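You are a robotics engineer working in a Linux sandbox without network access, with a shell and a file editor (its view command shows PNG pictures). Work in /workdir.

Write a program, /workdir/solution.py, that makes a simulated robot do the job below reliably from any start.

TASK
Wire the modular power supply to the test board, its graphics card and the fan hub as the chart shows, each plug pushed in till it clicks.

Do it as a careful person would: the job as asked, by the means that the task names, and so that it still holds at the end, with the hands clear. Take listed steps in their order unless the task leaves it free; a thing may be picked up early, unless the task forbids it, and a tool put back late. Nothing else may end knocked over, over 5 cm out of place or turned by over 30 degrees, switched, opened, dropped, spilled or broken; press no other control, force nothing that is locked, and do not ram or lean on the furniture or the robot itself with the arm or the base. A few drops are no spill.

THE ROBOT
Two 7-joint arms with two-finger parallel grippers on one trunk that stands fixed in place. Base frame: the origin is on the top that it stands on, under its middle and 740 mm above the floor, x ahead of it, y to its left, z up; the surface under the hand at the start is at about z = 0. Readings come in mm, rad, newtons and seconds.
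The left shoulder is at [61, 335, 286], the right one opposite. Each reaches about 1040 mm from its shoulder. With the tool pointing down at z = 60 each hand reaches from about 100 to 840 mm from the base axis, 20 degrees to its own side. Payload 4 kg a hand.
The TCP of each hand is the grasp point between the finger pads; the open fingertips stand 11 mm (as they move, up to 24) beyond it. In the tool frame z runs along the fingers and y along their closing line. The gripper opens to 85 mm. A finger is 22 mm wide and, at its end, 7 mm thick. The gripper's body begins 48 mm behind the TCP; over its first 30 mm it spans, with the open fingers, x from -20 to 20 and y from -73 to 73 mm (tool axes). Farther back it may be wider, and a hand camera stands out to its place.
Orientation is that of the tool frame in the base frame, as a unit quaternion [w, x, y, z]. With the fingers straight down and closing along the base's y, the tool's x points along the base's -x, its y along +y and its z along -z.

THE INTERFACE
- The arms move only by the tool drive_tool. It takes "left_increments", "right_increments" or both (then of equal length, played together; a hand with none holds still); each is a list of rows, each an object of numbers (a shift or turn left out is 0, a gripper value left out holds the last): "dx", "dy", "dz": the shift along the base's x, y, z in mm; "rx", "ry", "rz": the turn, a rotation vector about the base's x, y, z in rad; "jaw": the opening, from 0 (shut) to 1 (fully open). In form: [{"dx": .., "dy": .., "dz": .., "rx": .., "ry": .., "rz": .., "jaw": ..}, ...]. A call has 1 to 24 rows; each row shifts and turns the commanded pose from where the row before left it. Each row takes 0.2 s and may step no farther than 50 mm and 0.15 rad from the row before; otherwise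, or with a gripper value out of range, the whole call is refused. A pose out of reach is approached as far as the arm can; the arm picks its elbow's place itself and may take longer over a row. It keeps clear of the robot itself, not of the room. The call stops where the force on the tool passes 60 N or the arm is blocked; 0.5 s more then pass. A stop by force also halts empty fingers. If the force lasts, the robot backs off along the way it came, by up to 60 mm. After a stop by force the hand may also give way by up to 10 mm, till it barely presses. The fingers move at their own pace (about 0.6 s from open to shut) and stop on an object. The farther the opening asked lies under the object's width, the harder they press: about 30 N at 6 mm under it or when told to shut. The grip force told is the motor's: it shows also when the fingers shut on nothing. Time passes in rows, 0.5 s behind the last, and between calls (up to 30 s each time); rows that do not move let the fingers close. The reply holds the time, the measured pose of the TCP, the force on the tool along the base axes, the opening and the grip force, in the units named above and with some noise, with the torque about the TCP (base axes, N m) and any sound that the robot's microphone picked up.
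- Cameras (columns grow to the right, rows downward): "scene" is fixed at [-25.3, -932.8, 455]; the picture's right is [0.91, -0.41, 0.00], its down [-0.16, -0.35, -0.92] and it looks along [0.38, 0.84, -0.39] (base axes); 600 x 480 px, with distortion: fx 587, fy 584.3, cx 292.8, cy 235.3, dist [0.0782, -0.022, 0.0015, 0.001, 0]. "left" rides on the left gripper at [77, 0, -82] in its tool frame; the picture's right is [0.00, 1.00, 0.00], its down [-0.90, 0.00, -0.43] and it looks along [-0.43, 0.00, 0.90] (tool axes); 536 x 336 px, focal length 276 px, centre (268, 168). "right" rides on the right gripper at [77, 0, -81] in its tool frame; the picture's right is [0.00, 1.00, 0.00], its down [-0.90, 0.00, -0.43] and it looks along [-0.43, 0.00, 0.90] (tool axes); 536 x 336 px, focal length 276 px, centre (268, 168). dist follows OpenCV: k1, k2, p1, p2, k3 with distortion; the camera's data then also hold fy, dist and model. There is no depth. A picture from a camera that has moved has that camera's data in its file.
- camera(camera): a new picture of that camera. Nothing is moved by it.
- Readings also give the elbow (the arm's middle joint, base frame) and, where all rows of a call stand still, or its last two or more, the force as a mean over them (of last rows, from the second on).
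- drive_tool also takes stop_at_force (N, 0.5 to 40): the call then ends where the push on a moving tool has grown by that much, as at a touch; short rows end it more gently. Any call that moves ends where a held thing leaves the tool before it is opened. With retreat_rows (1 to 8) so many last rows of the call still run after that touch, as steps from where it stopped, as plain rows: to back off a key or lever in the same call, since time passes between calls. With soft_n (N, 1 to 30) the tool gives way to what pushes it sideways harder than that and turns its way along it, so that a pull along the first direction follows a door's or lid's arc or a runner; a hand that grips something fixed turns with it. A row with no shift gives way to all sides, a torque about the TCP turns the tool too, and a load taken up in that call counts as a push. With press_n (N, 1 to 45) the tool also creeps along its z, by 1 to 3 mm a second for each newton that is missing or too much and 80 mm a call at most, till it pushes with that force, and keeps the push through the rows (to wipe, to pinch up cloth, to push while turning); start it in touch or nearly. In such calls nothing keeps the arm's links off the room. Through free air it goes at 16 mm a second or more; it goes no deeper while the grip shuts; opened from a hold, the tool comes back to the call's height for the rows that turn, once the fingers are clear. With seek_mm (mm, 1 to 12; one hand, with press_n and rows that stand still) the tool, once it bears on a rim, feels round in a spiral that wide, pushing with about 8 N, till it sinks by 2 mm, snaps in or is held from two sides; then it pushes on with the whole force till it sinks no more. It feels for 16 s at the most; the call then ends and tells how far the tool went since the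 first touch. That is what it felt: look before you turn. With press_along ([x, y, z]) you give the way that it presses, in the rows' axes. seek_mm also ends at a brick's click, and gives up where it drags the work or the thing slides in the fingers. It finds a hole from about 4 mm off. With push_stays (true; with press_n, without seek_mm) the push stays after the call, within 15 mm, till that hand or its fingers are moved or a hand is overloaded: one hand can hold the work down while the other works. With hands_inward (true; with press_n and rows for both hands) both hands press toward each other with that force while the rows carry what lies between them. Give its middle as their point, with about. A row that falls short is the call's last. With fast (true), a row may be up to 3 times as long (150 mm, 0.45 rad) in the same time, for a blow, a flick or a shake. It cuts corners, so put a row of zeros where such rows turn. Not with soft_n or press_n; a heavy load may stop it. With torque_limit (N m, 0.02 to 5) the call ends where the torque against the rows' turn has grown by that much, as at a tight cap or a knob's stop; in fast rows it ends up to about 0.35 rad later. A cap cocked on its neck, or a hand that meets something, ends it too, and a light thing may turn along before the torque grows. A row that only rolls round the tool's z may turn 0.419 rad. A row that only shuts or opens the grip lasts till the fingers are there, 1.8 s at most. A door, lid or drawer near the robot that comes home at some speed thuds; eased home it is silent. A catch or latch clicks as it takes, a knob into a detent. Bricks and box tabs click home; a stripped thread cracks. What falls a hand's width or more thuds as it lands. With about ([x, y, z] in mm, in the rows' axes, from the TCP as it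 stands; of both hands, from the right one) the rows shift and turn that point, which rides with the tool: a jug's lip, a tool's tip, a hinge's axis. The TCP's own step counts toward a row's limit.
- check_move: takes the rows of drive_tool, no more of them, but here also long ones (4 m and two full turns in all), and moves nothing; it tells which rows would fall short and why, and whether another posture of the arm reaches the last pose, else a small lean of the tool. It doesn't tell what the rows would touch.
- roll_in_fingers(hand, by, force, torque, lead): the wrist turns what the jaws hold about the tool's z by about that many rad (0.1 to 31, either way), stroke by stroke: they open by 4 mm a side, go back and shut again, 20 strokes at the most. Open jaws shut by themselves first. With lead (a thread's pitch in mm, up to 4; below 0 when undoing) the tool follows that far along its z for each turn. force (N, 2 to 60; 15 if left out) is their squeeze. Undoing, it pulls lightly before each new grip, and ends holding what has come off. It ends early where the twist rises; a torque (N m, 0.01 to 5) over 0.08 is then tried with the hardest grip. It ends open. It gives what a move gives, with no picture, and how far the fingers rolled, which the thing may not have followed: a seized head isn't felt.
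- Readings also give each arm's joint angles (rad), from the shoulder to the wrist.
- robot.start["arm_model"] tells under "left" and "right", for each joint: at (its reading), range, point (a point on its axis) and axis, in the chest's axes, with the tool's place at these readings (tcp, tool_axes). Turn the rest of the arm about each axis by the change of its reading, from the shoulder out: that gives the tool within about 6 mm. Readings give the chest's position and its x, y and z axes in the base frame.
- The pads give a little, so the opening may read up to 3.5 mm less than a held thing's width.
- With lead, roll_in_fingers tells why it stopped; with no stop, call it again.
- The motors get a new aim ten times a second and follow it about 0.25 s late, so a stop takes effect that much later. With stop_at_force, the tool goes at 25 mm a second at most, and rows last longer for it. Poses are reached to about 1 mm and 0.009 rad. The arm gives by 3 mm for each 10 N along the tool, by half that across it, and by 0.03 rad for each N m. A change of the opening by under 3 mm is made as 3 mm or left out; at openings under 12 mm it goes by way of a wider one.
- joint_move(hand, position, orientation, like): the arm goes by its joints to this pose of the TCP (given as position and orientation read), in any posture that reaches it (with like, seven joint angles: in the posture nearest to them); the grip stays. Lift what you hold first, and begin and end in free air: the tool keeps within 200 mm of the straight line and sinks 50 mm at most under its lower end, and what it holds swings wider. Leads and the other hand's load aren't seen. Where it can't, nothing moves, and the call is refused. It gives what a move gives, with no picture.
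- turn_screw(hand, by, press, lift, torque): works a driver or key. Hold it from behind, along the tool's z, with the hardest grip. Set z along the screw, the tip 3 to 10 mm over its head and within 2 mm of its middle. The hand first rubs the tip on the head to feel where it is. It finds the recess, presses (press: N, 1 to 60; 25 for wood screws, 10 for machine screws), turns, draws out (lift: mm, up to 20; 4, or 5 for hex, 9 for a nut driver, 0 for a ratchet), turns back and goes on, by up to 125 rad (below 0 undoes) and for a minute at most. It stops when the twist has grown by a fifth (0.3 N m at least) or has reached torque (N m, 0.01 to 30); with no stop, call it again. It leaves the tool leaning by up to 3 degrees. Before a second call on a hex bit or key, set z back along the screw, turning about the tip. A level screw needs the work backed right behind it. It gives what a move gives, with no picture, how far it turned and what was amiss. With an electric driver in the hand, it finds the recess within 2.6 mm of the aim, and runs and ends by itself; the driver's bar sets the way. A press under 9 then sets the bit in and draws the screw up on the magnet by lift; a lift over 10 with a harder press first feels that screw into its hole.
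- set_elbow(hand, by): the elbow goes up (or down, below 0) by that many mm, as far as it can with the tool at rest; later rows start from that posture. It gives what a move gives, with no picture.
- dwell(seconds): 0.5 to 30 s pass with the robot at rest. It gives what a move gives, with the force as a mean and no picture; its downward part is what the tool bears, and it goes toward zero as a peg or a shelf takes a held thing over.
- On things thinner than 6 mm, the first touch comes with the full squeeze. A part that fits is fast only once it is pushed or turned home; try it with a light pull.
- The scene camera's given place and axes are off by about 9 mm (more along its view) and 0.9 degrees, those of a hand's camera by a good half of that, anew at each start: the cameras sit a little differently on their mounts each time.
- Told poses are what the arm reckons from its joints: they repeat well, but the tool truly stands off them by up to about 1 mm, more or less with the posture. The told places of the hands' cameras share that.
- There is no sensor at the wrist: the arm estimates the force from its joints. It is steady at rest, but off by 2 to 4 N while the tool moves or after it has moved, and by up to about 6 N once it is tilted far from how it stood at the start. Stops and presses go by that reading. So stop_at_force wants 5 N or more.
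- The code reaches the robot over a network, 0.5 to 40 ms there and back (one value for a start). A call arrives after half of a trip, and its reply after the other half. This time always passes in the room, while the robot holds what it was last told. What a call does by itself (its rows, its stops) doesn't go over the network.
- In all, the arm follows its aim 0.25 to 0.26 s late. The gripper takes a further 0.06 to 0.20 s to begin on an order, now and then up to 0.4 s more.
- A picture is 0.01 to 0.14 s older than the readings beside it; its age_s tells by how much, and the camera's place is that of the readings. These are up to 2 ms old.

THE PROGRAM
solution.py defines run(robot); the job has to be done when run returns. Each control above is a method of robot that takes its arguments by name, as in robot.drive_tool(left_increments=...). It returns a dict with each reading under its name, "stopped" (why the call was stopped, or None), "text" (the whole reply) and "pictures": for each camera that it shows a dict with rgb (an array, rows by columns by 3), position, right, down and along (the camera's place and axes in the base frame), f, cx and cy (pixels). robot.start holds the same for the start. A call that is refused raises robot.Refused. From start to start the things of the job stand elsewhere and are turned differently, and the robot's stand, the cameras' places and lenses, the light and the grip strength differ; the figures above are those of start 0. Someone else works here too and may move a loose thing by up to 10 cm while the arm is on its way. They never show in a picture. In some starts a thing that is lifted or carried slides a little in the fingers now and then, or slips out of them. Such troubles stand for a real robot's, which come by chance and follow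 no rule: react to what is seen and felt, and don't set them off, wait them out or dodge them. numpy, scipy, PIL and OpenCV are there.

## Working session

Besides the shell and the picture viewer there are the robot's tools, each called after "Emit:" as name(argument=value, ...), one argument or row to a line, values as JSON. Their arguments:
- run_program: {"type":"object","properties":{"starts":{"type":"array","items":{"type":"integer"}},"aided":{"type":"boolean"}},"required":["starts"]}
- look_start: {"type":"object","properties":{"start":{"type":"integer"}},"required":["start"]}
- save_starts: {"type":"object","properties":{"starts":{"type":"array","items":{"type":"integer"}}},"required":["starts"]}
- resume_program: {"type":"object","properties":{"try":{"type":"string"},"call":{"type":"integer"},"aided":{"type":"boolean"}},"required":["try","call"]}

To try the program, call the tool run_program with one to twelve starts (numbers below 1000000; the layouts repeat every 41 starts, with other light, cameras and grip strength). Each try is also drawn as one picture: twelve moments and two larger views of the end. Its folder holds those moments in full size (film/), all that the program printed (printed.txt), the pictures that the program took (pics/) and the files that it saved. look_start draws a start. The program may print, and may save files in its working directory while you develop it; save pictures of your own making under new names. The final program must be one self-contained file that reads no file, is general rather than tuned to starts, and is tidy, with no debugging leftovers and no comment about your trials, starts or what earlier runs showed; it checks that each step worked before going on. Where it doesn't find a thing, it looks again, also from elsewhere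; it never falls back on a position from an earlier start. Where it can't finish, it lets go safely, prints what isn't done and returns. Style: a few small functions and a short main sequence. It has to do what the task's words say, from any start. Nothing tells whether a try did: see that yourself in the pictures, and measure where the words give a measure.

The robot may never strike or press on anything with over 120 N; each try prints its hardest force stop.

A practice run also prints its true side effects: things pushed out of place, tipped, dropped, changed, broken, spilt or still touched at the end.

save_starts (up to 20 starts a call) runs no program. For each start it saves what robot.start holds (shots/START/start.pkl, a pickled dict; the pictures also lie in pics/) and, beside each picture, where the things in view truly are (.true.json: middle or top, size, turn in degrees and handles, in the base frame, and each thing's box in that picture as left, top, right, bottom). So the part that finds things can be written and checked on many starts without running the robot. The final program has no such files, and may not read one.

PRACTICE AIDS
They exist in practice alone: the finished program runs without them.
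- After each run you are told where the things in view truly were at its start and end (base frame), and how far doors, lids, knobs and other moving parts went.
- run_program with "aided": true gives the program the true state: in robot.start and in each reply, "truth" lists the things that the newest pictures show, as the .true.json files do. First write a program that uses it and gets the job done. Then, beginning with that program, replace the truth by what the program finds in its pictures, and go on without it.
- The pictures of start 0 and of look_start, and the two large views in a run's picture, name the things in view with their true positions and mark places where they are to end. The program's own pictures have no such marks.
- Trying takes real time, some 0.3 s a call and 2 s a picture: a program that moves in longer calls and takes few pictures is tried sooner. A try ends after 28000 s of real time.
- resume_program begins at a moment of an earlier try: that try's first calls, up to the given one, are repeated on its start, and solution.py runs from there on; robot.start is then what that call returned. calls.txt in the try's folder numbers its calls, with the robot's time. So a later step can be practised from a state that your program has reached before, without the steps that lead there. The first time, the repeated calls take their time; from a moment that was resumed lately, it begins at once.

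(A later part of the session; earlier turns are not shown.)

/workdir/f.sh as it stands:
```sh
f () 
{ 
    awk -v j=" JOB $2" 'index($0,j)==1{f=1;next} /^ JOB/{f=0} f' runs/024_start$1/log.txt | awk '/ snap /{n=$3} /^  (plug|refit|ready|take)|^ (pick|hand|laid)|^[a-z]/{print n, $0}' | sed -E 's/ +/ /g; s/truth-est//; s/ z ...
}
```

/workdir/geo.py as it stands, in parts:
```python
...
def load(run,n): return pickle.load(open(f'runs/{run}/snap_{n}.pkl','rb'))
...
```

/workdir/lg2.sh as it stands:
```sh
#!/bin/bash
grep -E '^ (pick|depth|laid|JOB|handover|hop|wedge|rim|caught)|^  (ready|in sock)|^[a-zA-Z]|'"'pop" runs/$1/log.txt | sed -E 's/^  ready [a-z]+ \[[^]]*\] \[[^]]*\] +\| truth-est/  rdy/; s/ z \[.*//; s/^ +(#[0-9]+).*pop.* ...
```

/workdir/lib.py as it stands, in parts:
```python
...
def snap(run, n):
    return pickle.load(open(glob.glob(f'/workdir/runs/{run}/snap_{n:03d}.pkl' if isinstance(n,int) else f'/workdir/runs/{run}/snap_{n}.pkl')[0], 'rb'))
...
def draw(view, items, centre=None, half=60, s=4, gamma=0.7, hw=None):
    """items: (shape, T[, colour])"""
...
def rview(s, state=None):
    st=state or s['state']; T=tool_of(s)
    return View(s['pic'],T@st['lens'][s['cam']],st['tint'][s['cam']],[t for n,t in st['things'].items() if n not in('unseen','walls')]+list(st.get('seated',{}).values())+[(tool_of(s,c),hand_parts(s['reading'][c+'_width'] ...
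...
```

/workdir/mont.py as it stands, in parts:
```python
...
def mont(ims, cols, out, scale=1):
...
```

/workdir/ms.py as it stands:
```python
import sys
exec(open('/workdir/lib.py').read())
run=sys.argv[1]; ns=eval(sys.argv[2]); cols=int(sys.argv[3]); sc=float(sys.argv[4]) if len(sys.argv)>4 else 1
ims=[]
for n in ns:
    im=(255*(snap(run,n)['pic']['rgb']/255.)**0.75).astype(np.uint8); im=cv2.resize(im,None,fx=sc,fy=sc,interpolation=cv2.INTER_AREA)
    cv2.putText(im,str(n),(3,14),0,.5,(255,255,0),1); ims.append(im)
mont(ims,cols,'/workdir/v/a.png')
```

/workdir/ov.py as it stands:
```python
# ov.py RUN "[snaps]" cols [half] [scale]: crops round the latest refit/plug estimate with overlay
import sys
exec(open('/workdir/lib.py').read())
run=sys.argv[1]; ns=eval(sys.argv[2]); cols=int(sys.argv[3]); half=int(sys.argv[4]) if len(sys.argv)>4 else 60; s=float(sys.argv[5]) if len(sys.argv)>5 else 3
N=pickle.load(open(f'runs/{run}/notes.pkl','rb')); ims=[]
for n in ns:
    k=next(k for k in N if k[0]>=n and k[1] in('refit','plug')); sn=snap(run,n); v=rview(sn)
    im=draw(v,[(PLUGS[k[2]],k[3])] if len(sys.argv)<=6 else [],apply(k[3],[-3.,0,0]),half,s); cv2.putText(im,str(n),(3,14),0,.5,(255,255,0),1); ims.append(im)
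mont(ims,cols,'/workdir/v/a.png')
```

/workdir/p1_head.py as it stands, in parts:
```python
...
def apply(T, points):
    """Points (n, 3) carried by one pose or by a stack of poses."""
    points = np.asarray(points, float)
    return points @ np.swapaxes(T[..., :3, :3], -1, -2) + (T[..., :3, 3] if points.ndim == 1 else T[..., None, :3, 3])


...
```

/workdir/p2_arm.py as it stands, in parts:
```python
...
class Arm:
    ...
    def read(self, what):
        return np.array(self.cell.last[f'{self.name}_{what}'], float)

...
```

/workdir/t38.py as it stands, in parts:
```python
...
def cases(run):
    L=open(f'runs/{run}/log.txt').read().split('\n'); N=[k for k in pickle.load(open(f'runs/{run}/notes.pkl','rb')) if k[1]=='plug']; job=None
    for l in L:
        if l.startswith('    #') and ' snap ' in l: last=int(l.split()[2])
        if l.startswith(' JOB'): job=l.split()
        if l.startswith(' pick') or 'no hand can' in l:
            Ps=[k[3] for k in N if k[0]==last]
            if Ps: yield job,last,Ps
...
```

```bash
cd /workdir; cat lib.py; ls; ls runs | tail -30
```

```text
import pickle, glob, time, sys
for _p in ('p1_head.py','p2_arm.py','p3_vision.py','p4_things.py','p5_cell.py','p6_plugs.py','p7_plan.py','p8_act.py'):
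    try: exec(open('/workdir/'+_p).read())
    except FileNotFoundError: pass
from mont import mont
np.set_printoptions(suppress=True, precision=2, linewidth=200)
def snap(run, n):
    return pickle.load(open(glob.glob(f'/workdir/runs/{run}/snap_{n:03d}.pkl' if isinstance(n,int) else f'/workdir/runs/{run}/snap_{n}.pkl')[0], 'rb'))
def tool_of(s, cam=None):
    cam=cam or s['cam']; r=s['reading']
    return pose(r[cam+'_position'], Rot.from_quat(np.roll(r[cam+'_orientation'],-1)).as_matrix())
def six(T): return np.r_[T[:3,3], np.degrees(Rot.from_matrix(T[:3,:3]).as_rotvec())]
def project(view,P):
    q=apply(inv(view.camera),np.atleast_2d(P)); return q[:,:2]/q[:,2:]*view.focus+view.centre
def draw(view, items, centre=None, half=60, s=4, gamma=0.7, hw=None):
    """items: (shape, T[, colour])"""
    c=project(view, centre)[0] if centre is not None else np.array(view.centre)
    hw=hw or half
    M=np.array([[s,0,(hw-c[0])*s],[0,s,(half-c[1])*s]],float)
    im=cv2.warpAffine(view.picture['rgb'],M,(int(2*hw*s),int(2*half*s)),flags=cv2.INTER_CUBIC)
    im=(255*(im/255.)**gamma).astype(np.uint8)
    for it in items:
        sh,T=it[:2]; col=it[2] if len(it)>2 else (0,255,0)
        f=sh.facing(apply(inv(T),view.camera[:3,3])[None])[0]
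        m=(f>0.02)&(sh.areas==0)
        for p in project(view,apply(T,sh.points[m])):
            q=(M@np.r_[p,1]).round().astype(int)
            if abs(q).max()<1e4: cv2.circle(im,tuple(int(k) for k in q),1,col,-1)
    return im
ST=[0,3,5,9,12,14,17,20,21,25,26,38]
def calib(snaps):
    views=[View(s['pic'],inv(tool_of(s))@told(s['pic']),(0,0)) for s in snaps]
    w=snaps[0]['reading'][snaps[0]['cam']+'_width']
    seeds=nudge(random.normal(size=(400,6))*[4,4,6,0,0,0],np.zeros(3))
    P,W=fit(Shape(pads(w),2.),views,seeds,[1,1,1,.2,.2,.2],fading(1.5,24),straying(np.eye(4),[6,6,6,.4,.4,.4]))
    return inv(views[0].camera)@inv(P[0])@views[0].camera
def truth_pose(t):
    R=turn('z',t['yaw']+90); return pose(np.array(t['centre'])+R@[9,0,-2],R)
def mkview(s,M,tint,known=()):
    return View(s['pic'],told(s['pic'])@M,tint,[(tool_of(s,c),hand_parts(s['reading'][c+'_width'])) for c in ('left','right')]+list(known))
def snaps(run):
    return [pickle.load(open(f,'rb')) for f in sorted(glob.glob(f'/workdir/runs/{run}/snap_[0-9]*.pkl'))]
def tags(run):
    d={}
    for l in open(f'/workdir/runs/{run}/log.txt'):
        if l.startswith(' TAG'): d.setdefault(l.split()[1],[]).append(int(l.split()[2]))
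    return d
RUNS=["014_start3","015_start9","015_start12","015_start17","015_start25"]
def tune(parts, obs, step=1., rng=2., rounds=2, skip=(), sym=()):
    """obs: list of (view, T). coordinate search on the bounds of each box"""
    def score(ps):
        sh=Shape(ps,step); return sum(v.score(sh,T[None,None],0.15)[0].item() for v,T in obs)
    for r in range(rounds):
        for i,p in enumerate(parts):
            for side in ('low','high'):
                for k in range(3):
                    if (i,side,k) in skip: continue
                    a=getattr(p,side); x0=a[k]; ds=np.linspace(-rng,rng,9)/(1+r*1.5); sc=[]
                    for d in ds:
                        a[k]=x0+d; sc.append(score(parts) if (p.high>p.low).all() else -1e9)
                    a[k]=x0+ds[np.argmax(np.array(sc)-1e-3*abs(ds)*sc[4])]
    for p in parts: print(p.colour,np.c_[p.low,p.high].round(1).tolist())
class FakeCell(Cell):
    def __init__(self, things): self.things=things
def rview(s, state=None):
    st=state or s['state']; T=tool_of(s)
    return View(s['pic'],T@st['lens'][s['cam']],st['tint'][s['cam']],[t for n,t in st['things'].items() if n not in('unseen','walls')]+list(st.get('seated',{}).values())+[(tool_of(s,c),hand_parts(s['reading'][c+'_width'])) for c in ('left','right')])
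def note(*a): pass
six=lambda T: np.r_[T[:3,3], np.degrees(Rot.from_matrix(T[:3,:3]).as_rotvec())]
at.sh
b.sh
base.py
cal012.pkl
cal1.py
cal10r.npy
cal2.py
chk.py
dbg.py
e1.py
e2.py
e3.py
e4.py
e5.py
e_close.py
e_survey.py
f.sh
fix012.pkl
g2.py
geo.py
lay.py
layout.pkl
lg.sh
lg2.sh
lib.py
mk.sh
mont.py
motion.py
ms.py
o40.txt
o43.txt
old
old1
old2
old3
ov.py
p1_head.py
p2_arm.py
p3_vision.py
p4_things.py
p5_cell.py
p6_plugs.py
p7_plan.py
p8_act.py
pics
runs
seg.sh
shots
sift.pkl
solution.py
start0
sub.py
t1.py
t10.py
t11.py
t12.py
t13.py
t14.py
t15.py
t16.py
t17.py
t18.py
t19.py
t2.py
t20.py
t21.py
t22.py
t23.py
t24.py
t25.py
t26.py
t27.py
t28.py
t29.py
t3.py
t30.py
t31.py
t32.py
t33.py
t34.py
t35.py
t36.py
t37.py
t38.py
t39.py
t4.py
t40.py
t41.py
t42.py
t43.py
t44.py
t45.py
t46.py
t5.py
t6.py
t7.py
t8.py
t9.py
t_col.py
v
x1.py
x2.py
x3.py
016_start3
017_start10
017_start17
017_start3
017_start9
018_start3
019_start10
019_start17
019_start3
019_start9
020_start10
021_start17
022_start17
023_start0
023_start10
023_start12
023_start25
023_start3
024_start0
024_start10
024_start12
024_start14
024_start17
024_start20
024_start21
024_start25
024_start3
024_start37
024_start38
024_start9
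```

```bash
cd /workdir; for s in 12 14 17 20 21 25 37 38; do echo "== $s"; ./lg2.sh 024_start$s | grep -E 'XX|bla-t|-p$' | grep -v 'ok bla-p$' | grep -v 'ok blu-p$' | cut -c1-330; done
```

```text
== 12
 |lead r lead -15 109 |handover 50 |XX bla-t plug has turned in the fingers |laid 198 -381
 |handover r nose -60 106 |handover 53 |rdy [0.3 0.9 -0.2] y-90 t1 |rim 0.1~1.2~0.1~-0.1~0.2~0.0~0.5~1.3~0.3~1.5 |d9.6 T |ok bla-t
 |socket l body -30 75 |XX whi-p plug must be taken anew |laid 318 237
 |lead r lead 0 95 |XX whi-p plug must be taken anew |laid 343 281
 |handover r flat 0 96 |handover 27 |XX whi-p right arm did not get there: stopped (right hand): 
 |lead r lead 15 103 |handover 23 |XX whi-p jaws missed the plug |laid 349 333
 |lead r lead 30 103 |handover 22 |rdy [10.1 -1.6 10. ] y85 t73 |rim -9.3 |rdy [12.6 -3.8 12. ] y89 t72 |rim -2.6~-2.6~-3.0~-2.4~-2.9~-2.9~-3.0~-2.9~-1.6~-2.8~-3.5~-2.4~-4.1~-2.2 |rdy [20.3 -2.8 8.4] y88 t49 |rim -19.6 |XX red-p plug did not find the socket
== 14
 |handover r nose 0 76 |handover 29 |rdy [-0.3 0.4 0.5] y-90 t2 |rim -0.9~2.8 |d8.5 T |ok bla-t
 |socket r body 0 35 |XX blu-p plug slipped out of the fingers
 |socket l body 0 64 |rdy [-0.3 0.4 0.1] y-1 t87 |rim -0.2~5.3 |d8.8 T |ok whi-p
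 |XX red-t left hand cannot look there
 |XX red-t left hand cannot look there
 |XX red-t left hand cannot look there
 |XX red-t left hand cannot look there
 |XX red-p left arm did not get there: None
 |XX red-p left arm did not get there: None
== 17
 |handover r nose 10 84 |handover 39 |rdy [2.6 -0.7 5.5] y-89 t14 |rim -3.5~2.9 |d2.1 F |caught 0.9 |wedge [1.6 10. ] 0 |XX bla-t plug did not click |POP#205 |in?-0.81,-0.7 |the black plug came out of the power supply
 |in?-0.77,-0.3 |socket l body 60 55 |XX bla-p something is in the way of the left hand
 |in?-0.58,-0.4 |XX bla-t no loose black plug was found
 |in?-0.72,-1.4 |handover r flat 170 132 |XX bla-t plug must be taken anew |laid 343 -262
 |in?-0.67,-3.1 |handover r flat -180 106 |handover 38 |XX bla-t right arm did not get there: None |laid 350 -267
 |lead r lead 45 91 |handover 21 |XX whi-p jaws missed the plug |laid 382 336
 |socket l body -20 86 |rdy [0.8 -0.9 -1.8] y2 t90 |rim -1.8~-0.2~2.0 |d7.1 F |caught 1.0 |wedge [11.1 22.1] 0 |XX whi-p plug did not click
 |in?-0.79,-0.6 |XX whi-p no loose white plug was found
 |in?-0.24,-0.4 |lead l lead 45 54 |XX whi-p something is in the way of the left hand
== 20
 |handover r nose 0 80 |XX bla-t jaws missed the plug
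 |handover r nose 20 91 |handover 41 |rdy [2.3 2.3 -6.5] y269 t4 |rim -4.4~0.1~0.4~0.1~0.7~0.5~0.3~0.7~0.7~0.6~-0.3~0.5~0.8~-0.6 |rdy [0.6 -0.1 -3.7] y269 t8 |rim -1.5~1.0~1.7 |d3.0 F |caught 0.9 |wedge [-0.7 22.8] 0 |XX bla-t plug did not click
 |in?-0.44,-0.7 |XX bla-t no loose black plug was found
 |in?-0.57,-0.5 |handover l nose -180 72 |XX bla-t something is in the way of the left hand
 |socket l body 0 67 |rdy [1.7 0.3 0. ] y-1 t87 |rim -2.1~1.6 |d-0.4 F |caught 1.0 |wedge [11.4 22.5] 0 |XX whi-p plug did not click
 |in?-0.34,0.3 |lead r lead 30 126 |XX whi-p plug must be taken anew |laid 138 81
 |in?-0.82,0.4 |XX whi-p no loose white plug was found
 |in?-0.84,0.5 |lead l lead 30 73 |handover 20 |rdy [0.3 0.5 0.3] y-3 t90 |rim -1.1~5.4 |d7.9 T |ok whi-p
 |XX red-t left hand cannot look there
 |handover r flat 10 97 |handover 27 |XX red-p no free way for the left arm |laid 321 286
== 21
 |handover r nose -50 113 |handover 73 |XX bla-t no free way for the left arm |laid 167 -375
 |handover r nose -70 130 |XX bla-t something is in the way of the right hand
 |handover r nose -60 124 |handover 66 |XX bla-t left arm did not get there: None |laid 296 -337
 |handover r nose -20 101 |handover 35 |rdy [-0.2 0.2 -0.2] y-90 t2 |rim 0.6~4.6 |d9.7 T |ok bla-t
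 |table r body -10 112 |XX blu-p plug must be taken anew |laid 360 -353
 |lead r lead 0 104 |handover 26 |XX whi-p jaws missed the plug |laid 184 228
 |handover r flat 0 87 |handover 30 |rdy [-0.1 0.2 -0.3] y0 t92 |rim 0.1~4.7 |d9.1 T |ok whi-p
 |handover l flat 20 161 |XX red-p plug must be taken anew |laid 243 218
 |lead r lead 15 97 |handover 26 |XX red-p something is in the way of the left hand |laid 177 220
 |lead r lead 0 116 |handover 31 |rdy [0.7 0.2 -5.9] y180 t91 |rim 8.2 |rdy [-2. -0.3 -0.4] y181 t94 |rim 6.4~1.6 |d8.9 F |caught 1.4 |wedge [11.5 28. ] 0 |XX red-p plug did not click
 |in?0.12,-0.1 |socket l body -10 10 |XX red-p plug is no longer there |Not done: the red plug is not in the power supply.
== 25
 |table l body 0 133 |XX bla-t plug must be taken anew |laid 286 -417
 |handover r nose -10 92 |handover 37 |rdy [-0.8 -0. -1. ] y-89 t0 |rim -0.1~2.4 |d8.9 T |ok bla-t
 |table r body 0 125 |XX blu-p plug must be taken anew |laid 433 -408
 |table r body -10 121 |XX blu-p plug must be taken anew |laid 342 -400
 |handover r nose 0 55 |handover 24 |XX whi-t right arm did not get there: stopped (right hand):  |laid 189 177
 |handover r flat 0 98 |handover 28 |rdy [-0.5 -0.5 -2. ] y180 t89 |rim 9.3 |rdy [-0.4 -0.2 -2.9] y180 t88 |rim 0.3~1.6 |d1.7 F |caught 1.0 |wedge [11.5 22.6] 0 |XX whi-p plug did not click
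 |in?-0.04,0.1 |socket l body -10 10 |XX whi-p jaws missed the plug
 |in?0.05,0.3 |socket r body -20 13 |XX whi-p jaws missed the plug
 |in?-0.02,-0.2 |socket l body -20 17 |XX whi-p plug is no longer there
 |handover l flat 20 161 |XX red-p plug must be taken anew |laid 195 180
 |lead r lead 30 98 |handover 27 |rdy [-5.2 0.7 6.6] y183 t91 |rim 4.6~0.2~0.5~0.1~0.7~0.3~0.4~0.6~0.6~0.8~0.6~0.6~10.0~1.8 |d12.9 F |caught 7.0 |rdy [-3.1 2.7 4.1] y-71 t98 |rim 3.6~0.2~-0.2~0.5~-0.1~1.3~0.2~0.4~0.0~-0.1~0.8~0.7~8.3~0.1 |rdy [11.8 4.1 -0.8] y255 t109 |rim -14.9 |XX red-p plug did not find the socket |laid 179 -
 |in?-0.89,0.4 |lead l lead 45 77 |XX red-p something is in the way of the left hand
 |in?-0.93,0.6 |lead l lead 15 90 |handover 32 |XX red-p something is in the way of the right hand |laid 222 -369 |Not done: the white plug is not in the power supply. |Not done: the red plug is not in the power supply.
== 37
 |handover l nose 0 97 |XX bla-t left arm did not get there: None
 |socket l body 60 104 |rdy [0.5 -0.4 -1.6] y-89 t1 |rim 0.2~6.3 |d9.4 T |ok bla-t
 |handover l nose 0 43 |handover 20 |XX whi-t left arm did not get there: stopped (left hand): th
 |socket l body -10 66 |rdy [0.4 0.1 0.5] y0 t87 |rim -1.5~0.4~2.9 |d5.6 F |caught 0.6 |wedge [-1.7 5. ] 1 |ok whi-p
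 |table l body 160 154 |XX red-p plug must be taken anew |laid 309 282
 |socket l body 40 83 |rdy [-0.9 0.1 -0.8] y181 t90 |rim -0.1~0.2~0.3~2.1 |d1.8 F |caught 1.2 |wedge [10.6 23.1] 0 |XX red-p plug did not click
 |in?-0.69,0.1 |lead l lead 0 55 |XX red-p something is in the way of the left hand
 |in?-0.82,-0.8 |XX red-p no loose red plug was found |Not done: the red plug is not in the power supply.
== 38
 |handover r nose -10 85 |handover 32 |rdy [-0.5 0. 0.7] y-89 t0 |rim 0.5~4.8 |d9.1 T |ok bla-t
 |handover r nose -10 61 |handover 21 |XX blu-f left arm did not get there: None |laid 361 -384
 |lead r lead 15 95 |handover 27 |rdy [1.7 -0.2 -7.3] y180 t88 |rim -2.6~-0.3~0.3~0.1~0.4~0.5~0.5~0.4~0.6~0.7~0.4~0.6~2.1 |d2.0 F |caught 1.0 |wedge [12.3 22.5] 0 |XX whi-p plug did not click
 |in?-0.49,-0.1 |socket r body 0 27 |rdy [-0.4 0.8 -4.1] y179 t89 |rim -0.7~0.1~1.2~0.2~0.1~0.6~0.6~0.7~0.9~2.1 |d4.6 F |caught 0.8 |wedge [0.1 22.9] 0 |XX whi-p plug did not click
 |in?-0.37,-0.9 |lead r lead 45 67 |XX whi-p jaws missed the plug
 |in?-0.63,-0.6 |XX whi-p no loose white plug was found
 |XX red-p no loose red plug was found
 |lead l lead -15 88 |XX red-p something is in the way of the left hand
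 |lead l lead 30 91 |XX red-p something is in the way of the left hand
 |lead l lead 45 97 |XX red-p something is in the way of the left hand |Not done: the white plug is not in the power supply. |Not done: the red plug is not in the power supply.
```

```bash
cd /workdir; ls runs/024_start0 | head -30; ls runs/024_start0/film; cat runs/024_start0/printed.txt | tail -5
```

```text
calls.pkl
calls.txt
film
film.png
log.txt
notes.pkl
pics
printed.txt
snap_000.pkl
snap_001.pkl
snap_002.pkl
snap_003.pkl
snap_004.pkl
snap_005.pkl
snap_006.pkl
snap_007.pkl
snap_008.pkl
snap_009.pkl
snap_010.pkl
snap_011.pkl
snap_012.pkl
snap_013.pkl
snap_014.pkl
snap_015.pkl
snap_016.pkl
snap_017.pkl
snap_018.pkl
snap_019.pkl
snap_020.pkl
snap_021.pkl
00_0s.png
01_51s.png
02_97s.png
03_206s.png
04_336s.png
05_526s.png
06_722s.png
07_906s.png
08_1118s.png
09_1526s.png
10_1878s.png
11_2243s.png
7 ok; 0 pops; whi-p:jaws missed the plug; red-p:plug must be taken anew; red-p:plug must be taken anew; red-p:plug did not click; red-p:no loose red plug was found
```

View /workdir/runs/024_start0/film.png

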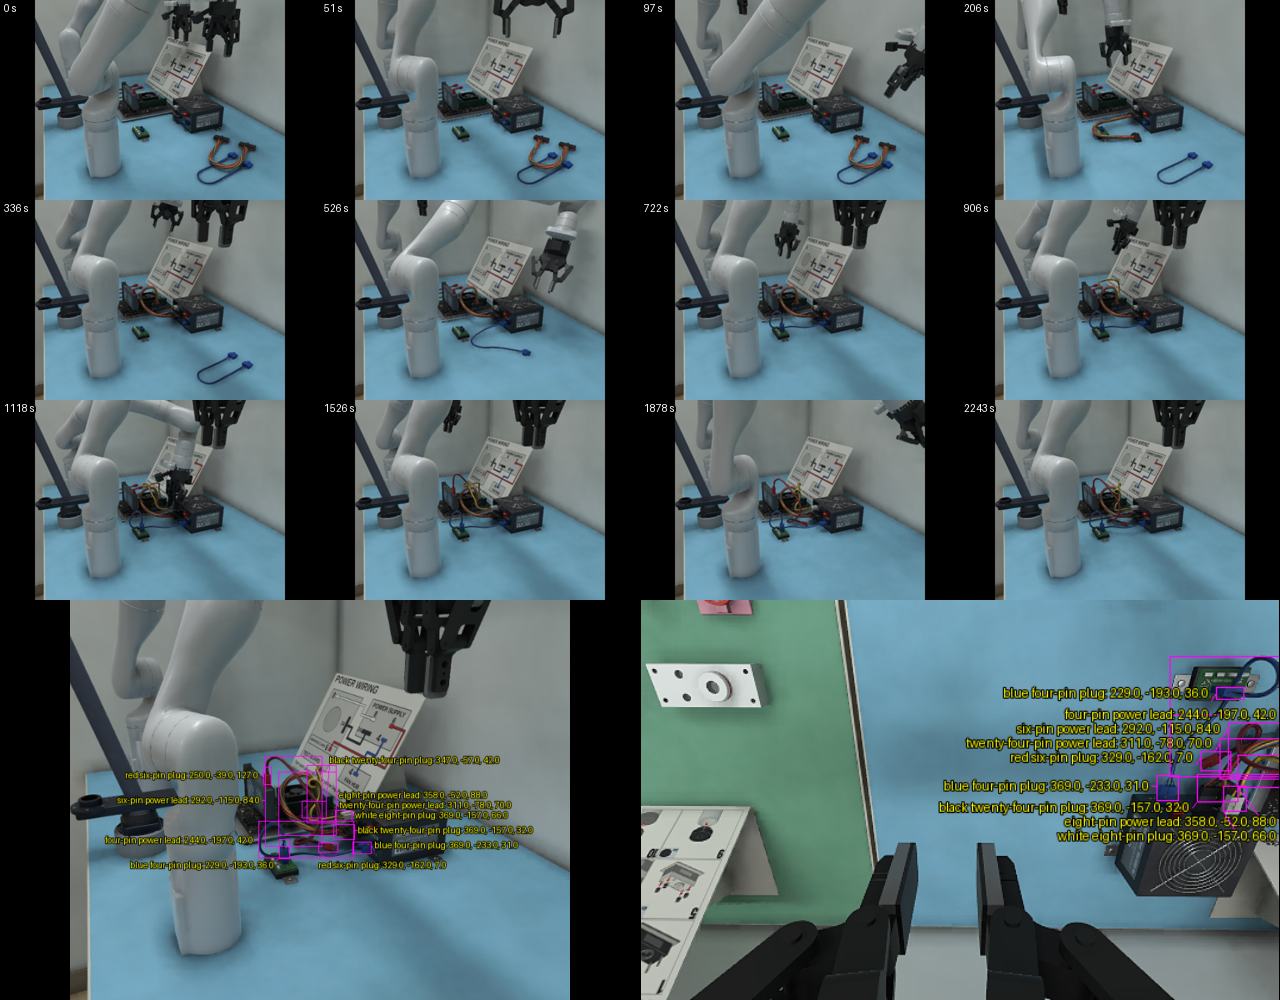

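```bash
cd /workdir; python3 ms.py 024_start0 "[0,1,2,3,4,5]" 3 1
```

```text
(no output)
```

View /workdir/v/a.png

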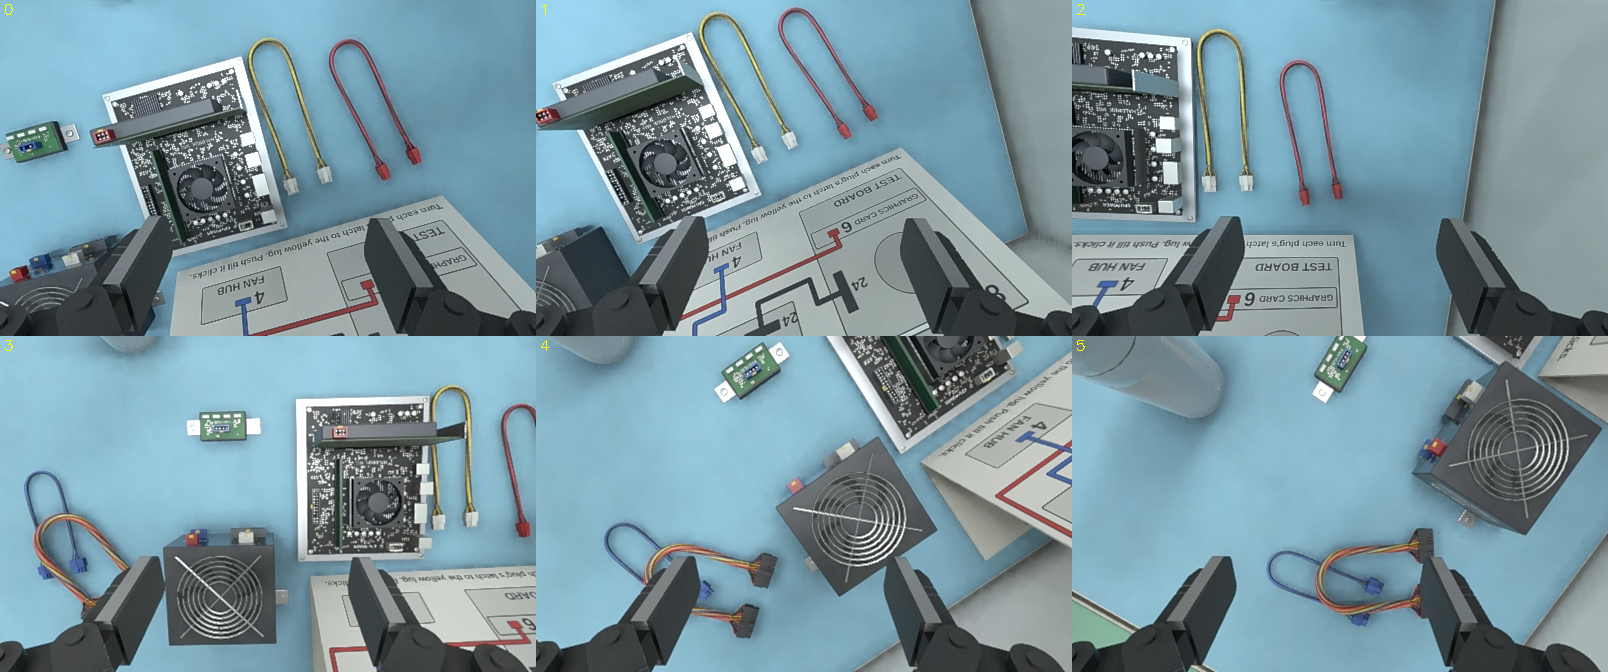

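```bash
cd /workdir; cat > t47.py <<'E'
exec(open('/workdir/lib.py').read())
import re
for s in (0,3,9,10,12,14,17,20,21,25,37,38):
    run=f'024_start{s}'; job=None; out=[]; ho=False
    for l in open(f'runs/{run}/log.txt'):
        if l.startswith(' JOB'):
            job=l.split()[1:]; ho=False
        if job and job[0] in('white','red') and job[1]=='test' and job[-1]=='0':
            if l.startswith(' pick'): print(s,job[0],l.strip()[:70])
            if l.startswith(' handover'): print('   ',l.strip()); ho=2
            if ho and ' snap ' in l:
                ho-=1; sn=snap(run,int(l.split()[2]))
                for t in sn['truth']:
                    if t['name'].startswith(job[0]) and 'plug' in t['name'] and t['centre'][2]<70: print('      ',l.split()[2],np.round(t['centre']),t['yaw']+90,t['tilt'])
E
python3 t47.py
```

```text
0 white pick handover left nose 0 13 [377.9 196.3   5.5   0.2  -2.    3.8] 45
    handover 21 [387.9 125.8 215.6 -12.7  40.8  36.9]
       61 [387. 129.  16.] 245.0 61
       62 [387. 129.  16.] 245.0 61
0 red pick handover left nose 0 13 [395.9 281.8   5.    0.    0.2  12.9] 77
    handover 22 [327.7 124.8 176.6 -34.4  30.4  73.9]
       97 [288. 149.  11.] 170.0 71
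       98 [288. 149.  11.] 170.0 71
3 white pick handover left nose 0 13 [373.6 277.4   5.8  -0.9  -2.7   2.9] 45
    handover 21 [323.7 219.4 148.1  -7.9  48.   15.5]
       70 [362. 348.  11.] 127.0 81
       71 [362. 348.  11.] 127.0 81
3 red pick handover left nose 0 13 [327.6 400.8   5.2   0.5  -0.4   8.1] 79
    handover 23 [210.7 129.7 206.4 -23.5  41.2  36.4]
       92 [168. 243.  13.] 159.0 64
       93 [168. 243.  13.] 159.0 64
9 white pick handover right nose 0 13 [236.2 221.1   5.   -0.1   3.7  11.4] 61
    handover 25 [381.3  91.6 191.6  28.5  52.9 -59.3]
       114 [271. 159.  19.] 172.0 46
       115 [271. 159.  19.] 172.0 46
9 red pick handover left nose 0 13 [368.5 242.3   5.2  -0.4  -0.6  23. ] 74
    handover 22 [343.  111.3 138.3 -38.2  36.9  75.4]
       223 [290. 205.  12.] 132.0 72
       224 [290. 205.  12.] 130.0 73
10 white pick handover left nose 0 13 [368.6 217.1   5.6  -0.4  -2.4  11.5] 47
    handover 21 [350.  191.2 181.6 -18.2  44.7  12.7]
       168 [351. 286.  14.] 122.0 71
       169 [351. 286.  14.] 122.0 71
10 red pick handover right nose 0 13 [320.2 324.2   5.4   0.9  -1.2 -17. ] 74
12 white pick handover left nose 0 13 [338.3 114.9   5.6  -0.5  -2.4  -3.8] 42
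    handover 20 [337.3  84.7 178.3 -27.7  44.3  27.6]
       70 [340. 185.  15.] 90.0 70
12 red pick handover right nose 0 13 [233.5 202.3   5.3   1.4  -0.7  -2.3] 72
    handover 22 [285.6 100.3 211.6  35.7  36.1 -90.7]
       117 [253. 268.  19.] 94.0 13
       118 [253. 268.  19.] 94.0 13
14 white pick handover right nose 10 11 [403.1 225.6   5.6   1.   -1.9 -29.2] 4
    handover 20 [408.4 133.7 168.   37.2  42.2 -67. ]
       66 [424. 260.  18.] 41.0 54
       67 [424. 260.  18.] 41.0 54
17 white pick handover left nose 0 13 [339.8 230.1   5.3  -0.5  -1.2 -19.5] 55
    handover 22 [379.6 126.  203.1 -20.8  46.6  32.4]
       157 [343. 270.  16.] 137.0 61
       158 [343. 270.  16.] 137.0 61
17 red pick handover right nose 0 13 [448.5 241.6   5.1  -0.5   0.6 -13. ] 65
    handover 18 [380.4 187.3 180.   46.9  36.8 -98.7]
       242 [462. 306.  15.] 67.0 58
       243 [462. 306.  15.] 67.0 58
20 white pick handover right nose 10 11 [349.3 233.5   5.1   0.5   2.3 -65.5] 4
    handover 19 [433.4 213.8 182.6  34.   50.5 -61. ]
       131 [432. 275.  19.] 11.0 41
       132 [432. 275.  19.] 11.0 41
21 white pick handover right nose 0 13 [198.1 170.3   5.1   0.6   0.1 -12.7] 55
    handover 27 [349.3 161.  208.2  30.   38.2 -62.1]
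       91 [251. 243.  18.] -19.0 49
       92 [251. 243.  18.] -19.0 49
21 red pick handover right nose 0 13 [297.1 221.7   5.5   0.1  -1.9 -37. ] 70
    handover 21 [ 325.    33.9  181.6   31.3   22.  -102.1]
       129 [336. 279.  10.] 153.0 78
       130 [336. 279.  10.] 153.0 78
25 white pick handover right nose 0 13 [211.3 158.3   5.3   0.5  -0.9 -20. ] 55
    handover 24 [260.8  -8.5 204.3  -3.1  50.  -15.7]
       94 [196.  80.  18.] -81.0 50
       95 [196.  80.  18.] -81.0 50
25 red pick handover right nose 10 11 [314.6 252.8   5.1   0.8  -0.2  -4.2] 8
    handover 24 [ 277.   148.4  175.1   61.5   27.1 -130.1]
       150 [325. 303.  11.] 138.0 75
       151 [325. 303.  11.] 138.0 75
37 white pick handover left nose 0 13 [334.7 218.7   5.    0.1   0.6  28.3] 43
    handover 20 [294.3 199.  160.1 -12.2  52.6  32.1]
37 red pick handover left nose 0 13 [328.  378.    5.   -0.    0.4  37.1] 84
    handover 24 [274.4 178.3 208.  -30.3  51.5  54.7]
       92 [222. 213.  16.] 171.0 52
       93 [222. 213.  16.] 171.0 52
38 white pick handover right nose -180 13 [384.3 294.3  10.1 171.1 -42.6   8.4]
    handover 22 [421.7 117.6 163.1 -65.4 117.6  23.4]
       66 [345. 282.  10.] 81.0 83
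       67 [345. 282.  10.] 81.0 83
38 red pick socket right body 60 -24 [465.8 302.1   5.1   0.3  -0.1  20.5] 96
```

```bash
cd /workdir; source f.sh; f 0 "red power supply 0"; f 0 "red power supply 1"; f 0 "red power supply 2"; python3 ov.py 024_start0 "[104,105,113,114,121,122,123,124]" 4 45 4 raw
```

```text
107 plug red [285.8 151. 9.7] [85 18 -125] -1.5 0.38 0.81 |  [0.6 0.4 -0.2] yaw 244.0 tilt 73
107 pick handover right flat 20 8 [285.8 151. 9.7 -108.8 -84.2 63.7] 175
108 refit red [286.4 151.4 9.4] [85 18 -124] [0.4 0.4 -0.4 1. -0.9 0.3] 169 169 [0.38 0.58] |  [0.2 0. 0.3] yaw 244.0 tilt 73
108 red plug, power supply: the plug must be taken anew
108 laid [325.3 208.9 13. -46. -44.4 58.8]
114 plug red [287.5 173.6 10.4] [92 25 -131] -0.8 0.39 0.84 |  [0.9 0. -0.6] yaw 249.0 tilt 66
114 pick lead right lead 15 -46 [287.5 173.6 10.4 -112.5 -96.4 70.5] 102
115 refit red [288. 172.4 9.7] [93 24 -132] [-0.8 1.1 0.4 -0.7 0.2 -1. ] 131 134 [0.34 0.73] |  [1.7 -1.2 -1.1] yaw 249.0 tilt 66
116 refit red [286. 166.9 53.8] [99 3 -106] [-2.4 2.9 6. 22.8 5.7 -24.4] 28 52 [0.31 0.45] |  [7.1 -8.2 -6.1] yaw 173.0 tilt 64
116 red plug, power supply: the plug must be taken anew
116 laid [312.4 204. 11.2 -75.7 -64.3 50.7]
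122 plug red [298.2 183.3 7.7] [91 19 11] 1.6 0.32 0.88 |  [-0.5 -0.4 -0.3] yaw 267.0 tilt 71
122 pick socket left body 0 -14 [298.2 183.3 7.7 -6.9 22.9 88.2] 76
123 refit red [298.1 183.9 7.9] [91 19 11] [0.5 0.1 0.3 0.8 -0.4 0.1] 120 120 [0.27 0.82] |  [-1. -0.5 -0.6] yaw 267.0 tilt 71
124 refit red [344.9 -233. 64.2] [0 -1 1] [0.4 0.1 0.3 0.6 -1.5 -0.1] 57 66 [0.2 0.21] |  [-1.1 -0. -0.8] yaw 178.0 tilt 98
124 ready red [344.9 -233. 64.2] [0 -1 1] |  [-1.1 -0. -0.8] yaw 178.0 tilt 98
124 red plug, power supply: the plug did not click
```

View /workdir/v/a.png

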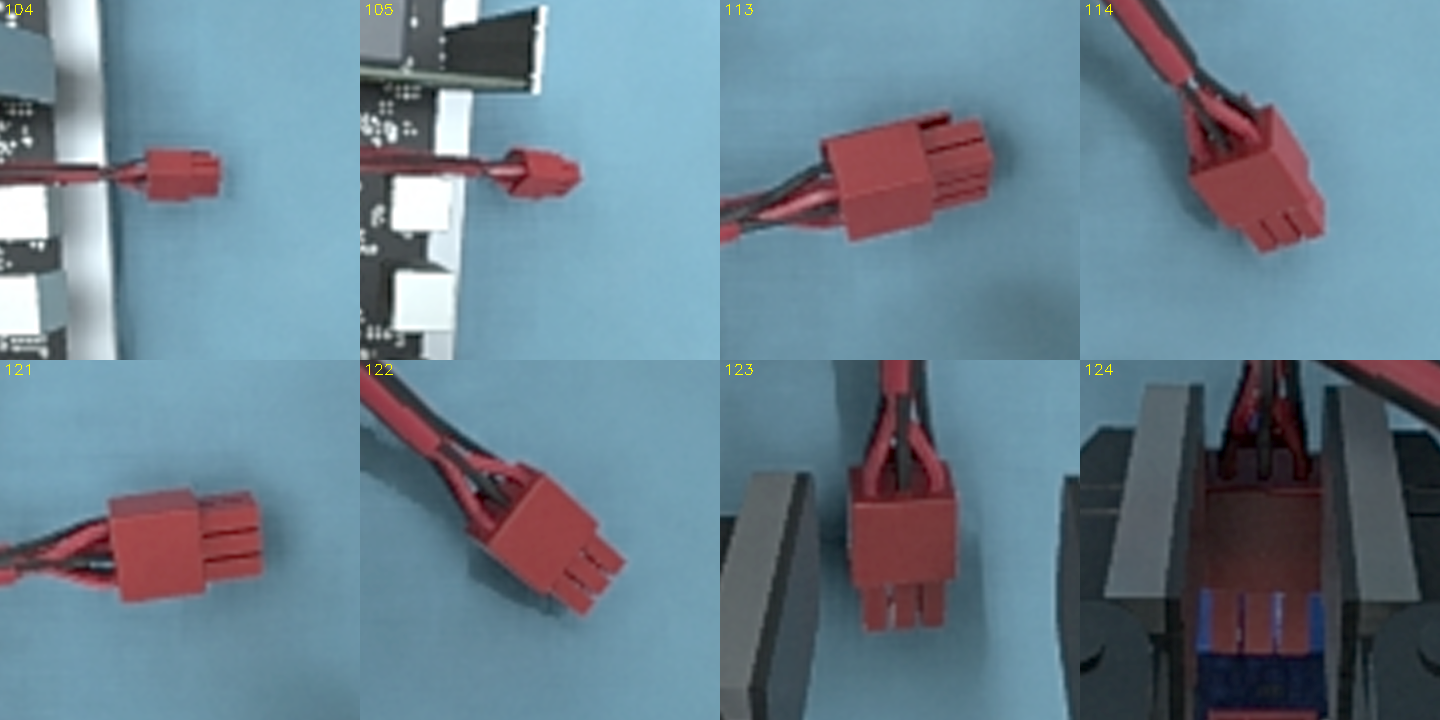

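```bash
cd /workdir; cat > t48.py <<'E'
exec(open('/workdir/lib.py').read())
ims=[]
for run in ('024_start0','024_start3'):
    N=pickle.load(open(f'runs/{run}/notes.pkl','rb'))
    for col in ('red','white','blue'):
        k=next(k for k in N if k[1]=='plug' and k[2]==col)
        r=[q for q in N if q[1]=='refit' and q[2]==col]
        for n,P in ((k[0]-1,k[3]),(k[0],k[3]),(r[0][0],r[0][3]),(r[1][0],r[1][3])):
            v=rview(snap(run,n)); im=draw(v,[],apply(P,[-3.,0,0]),40,3.3); cv2.putText(im,str(n),(3,14),0,.5,(255,255,0),1); ims.append(im)
mont(ims,6,'/workdir/v/a.png')
E
python3 t48.py
```

```text
(no output)
```

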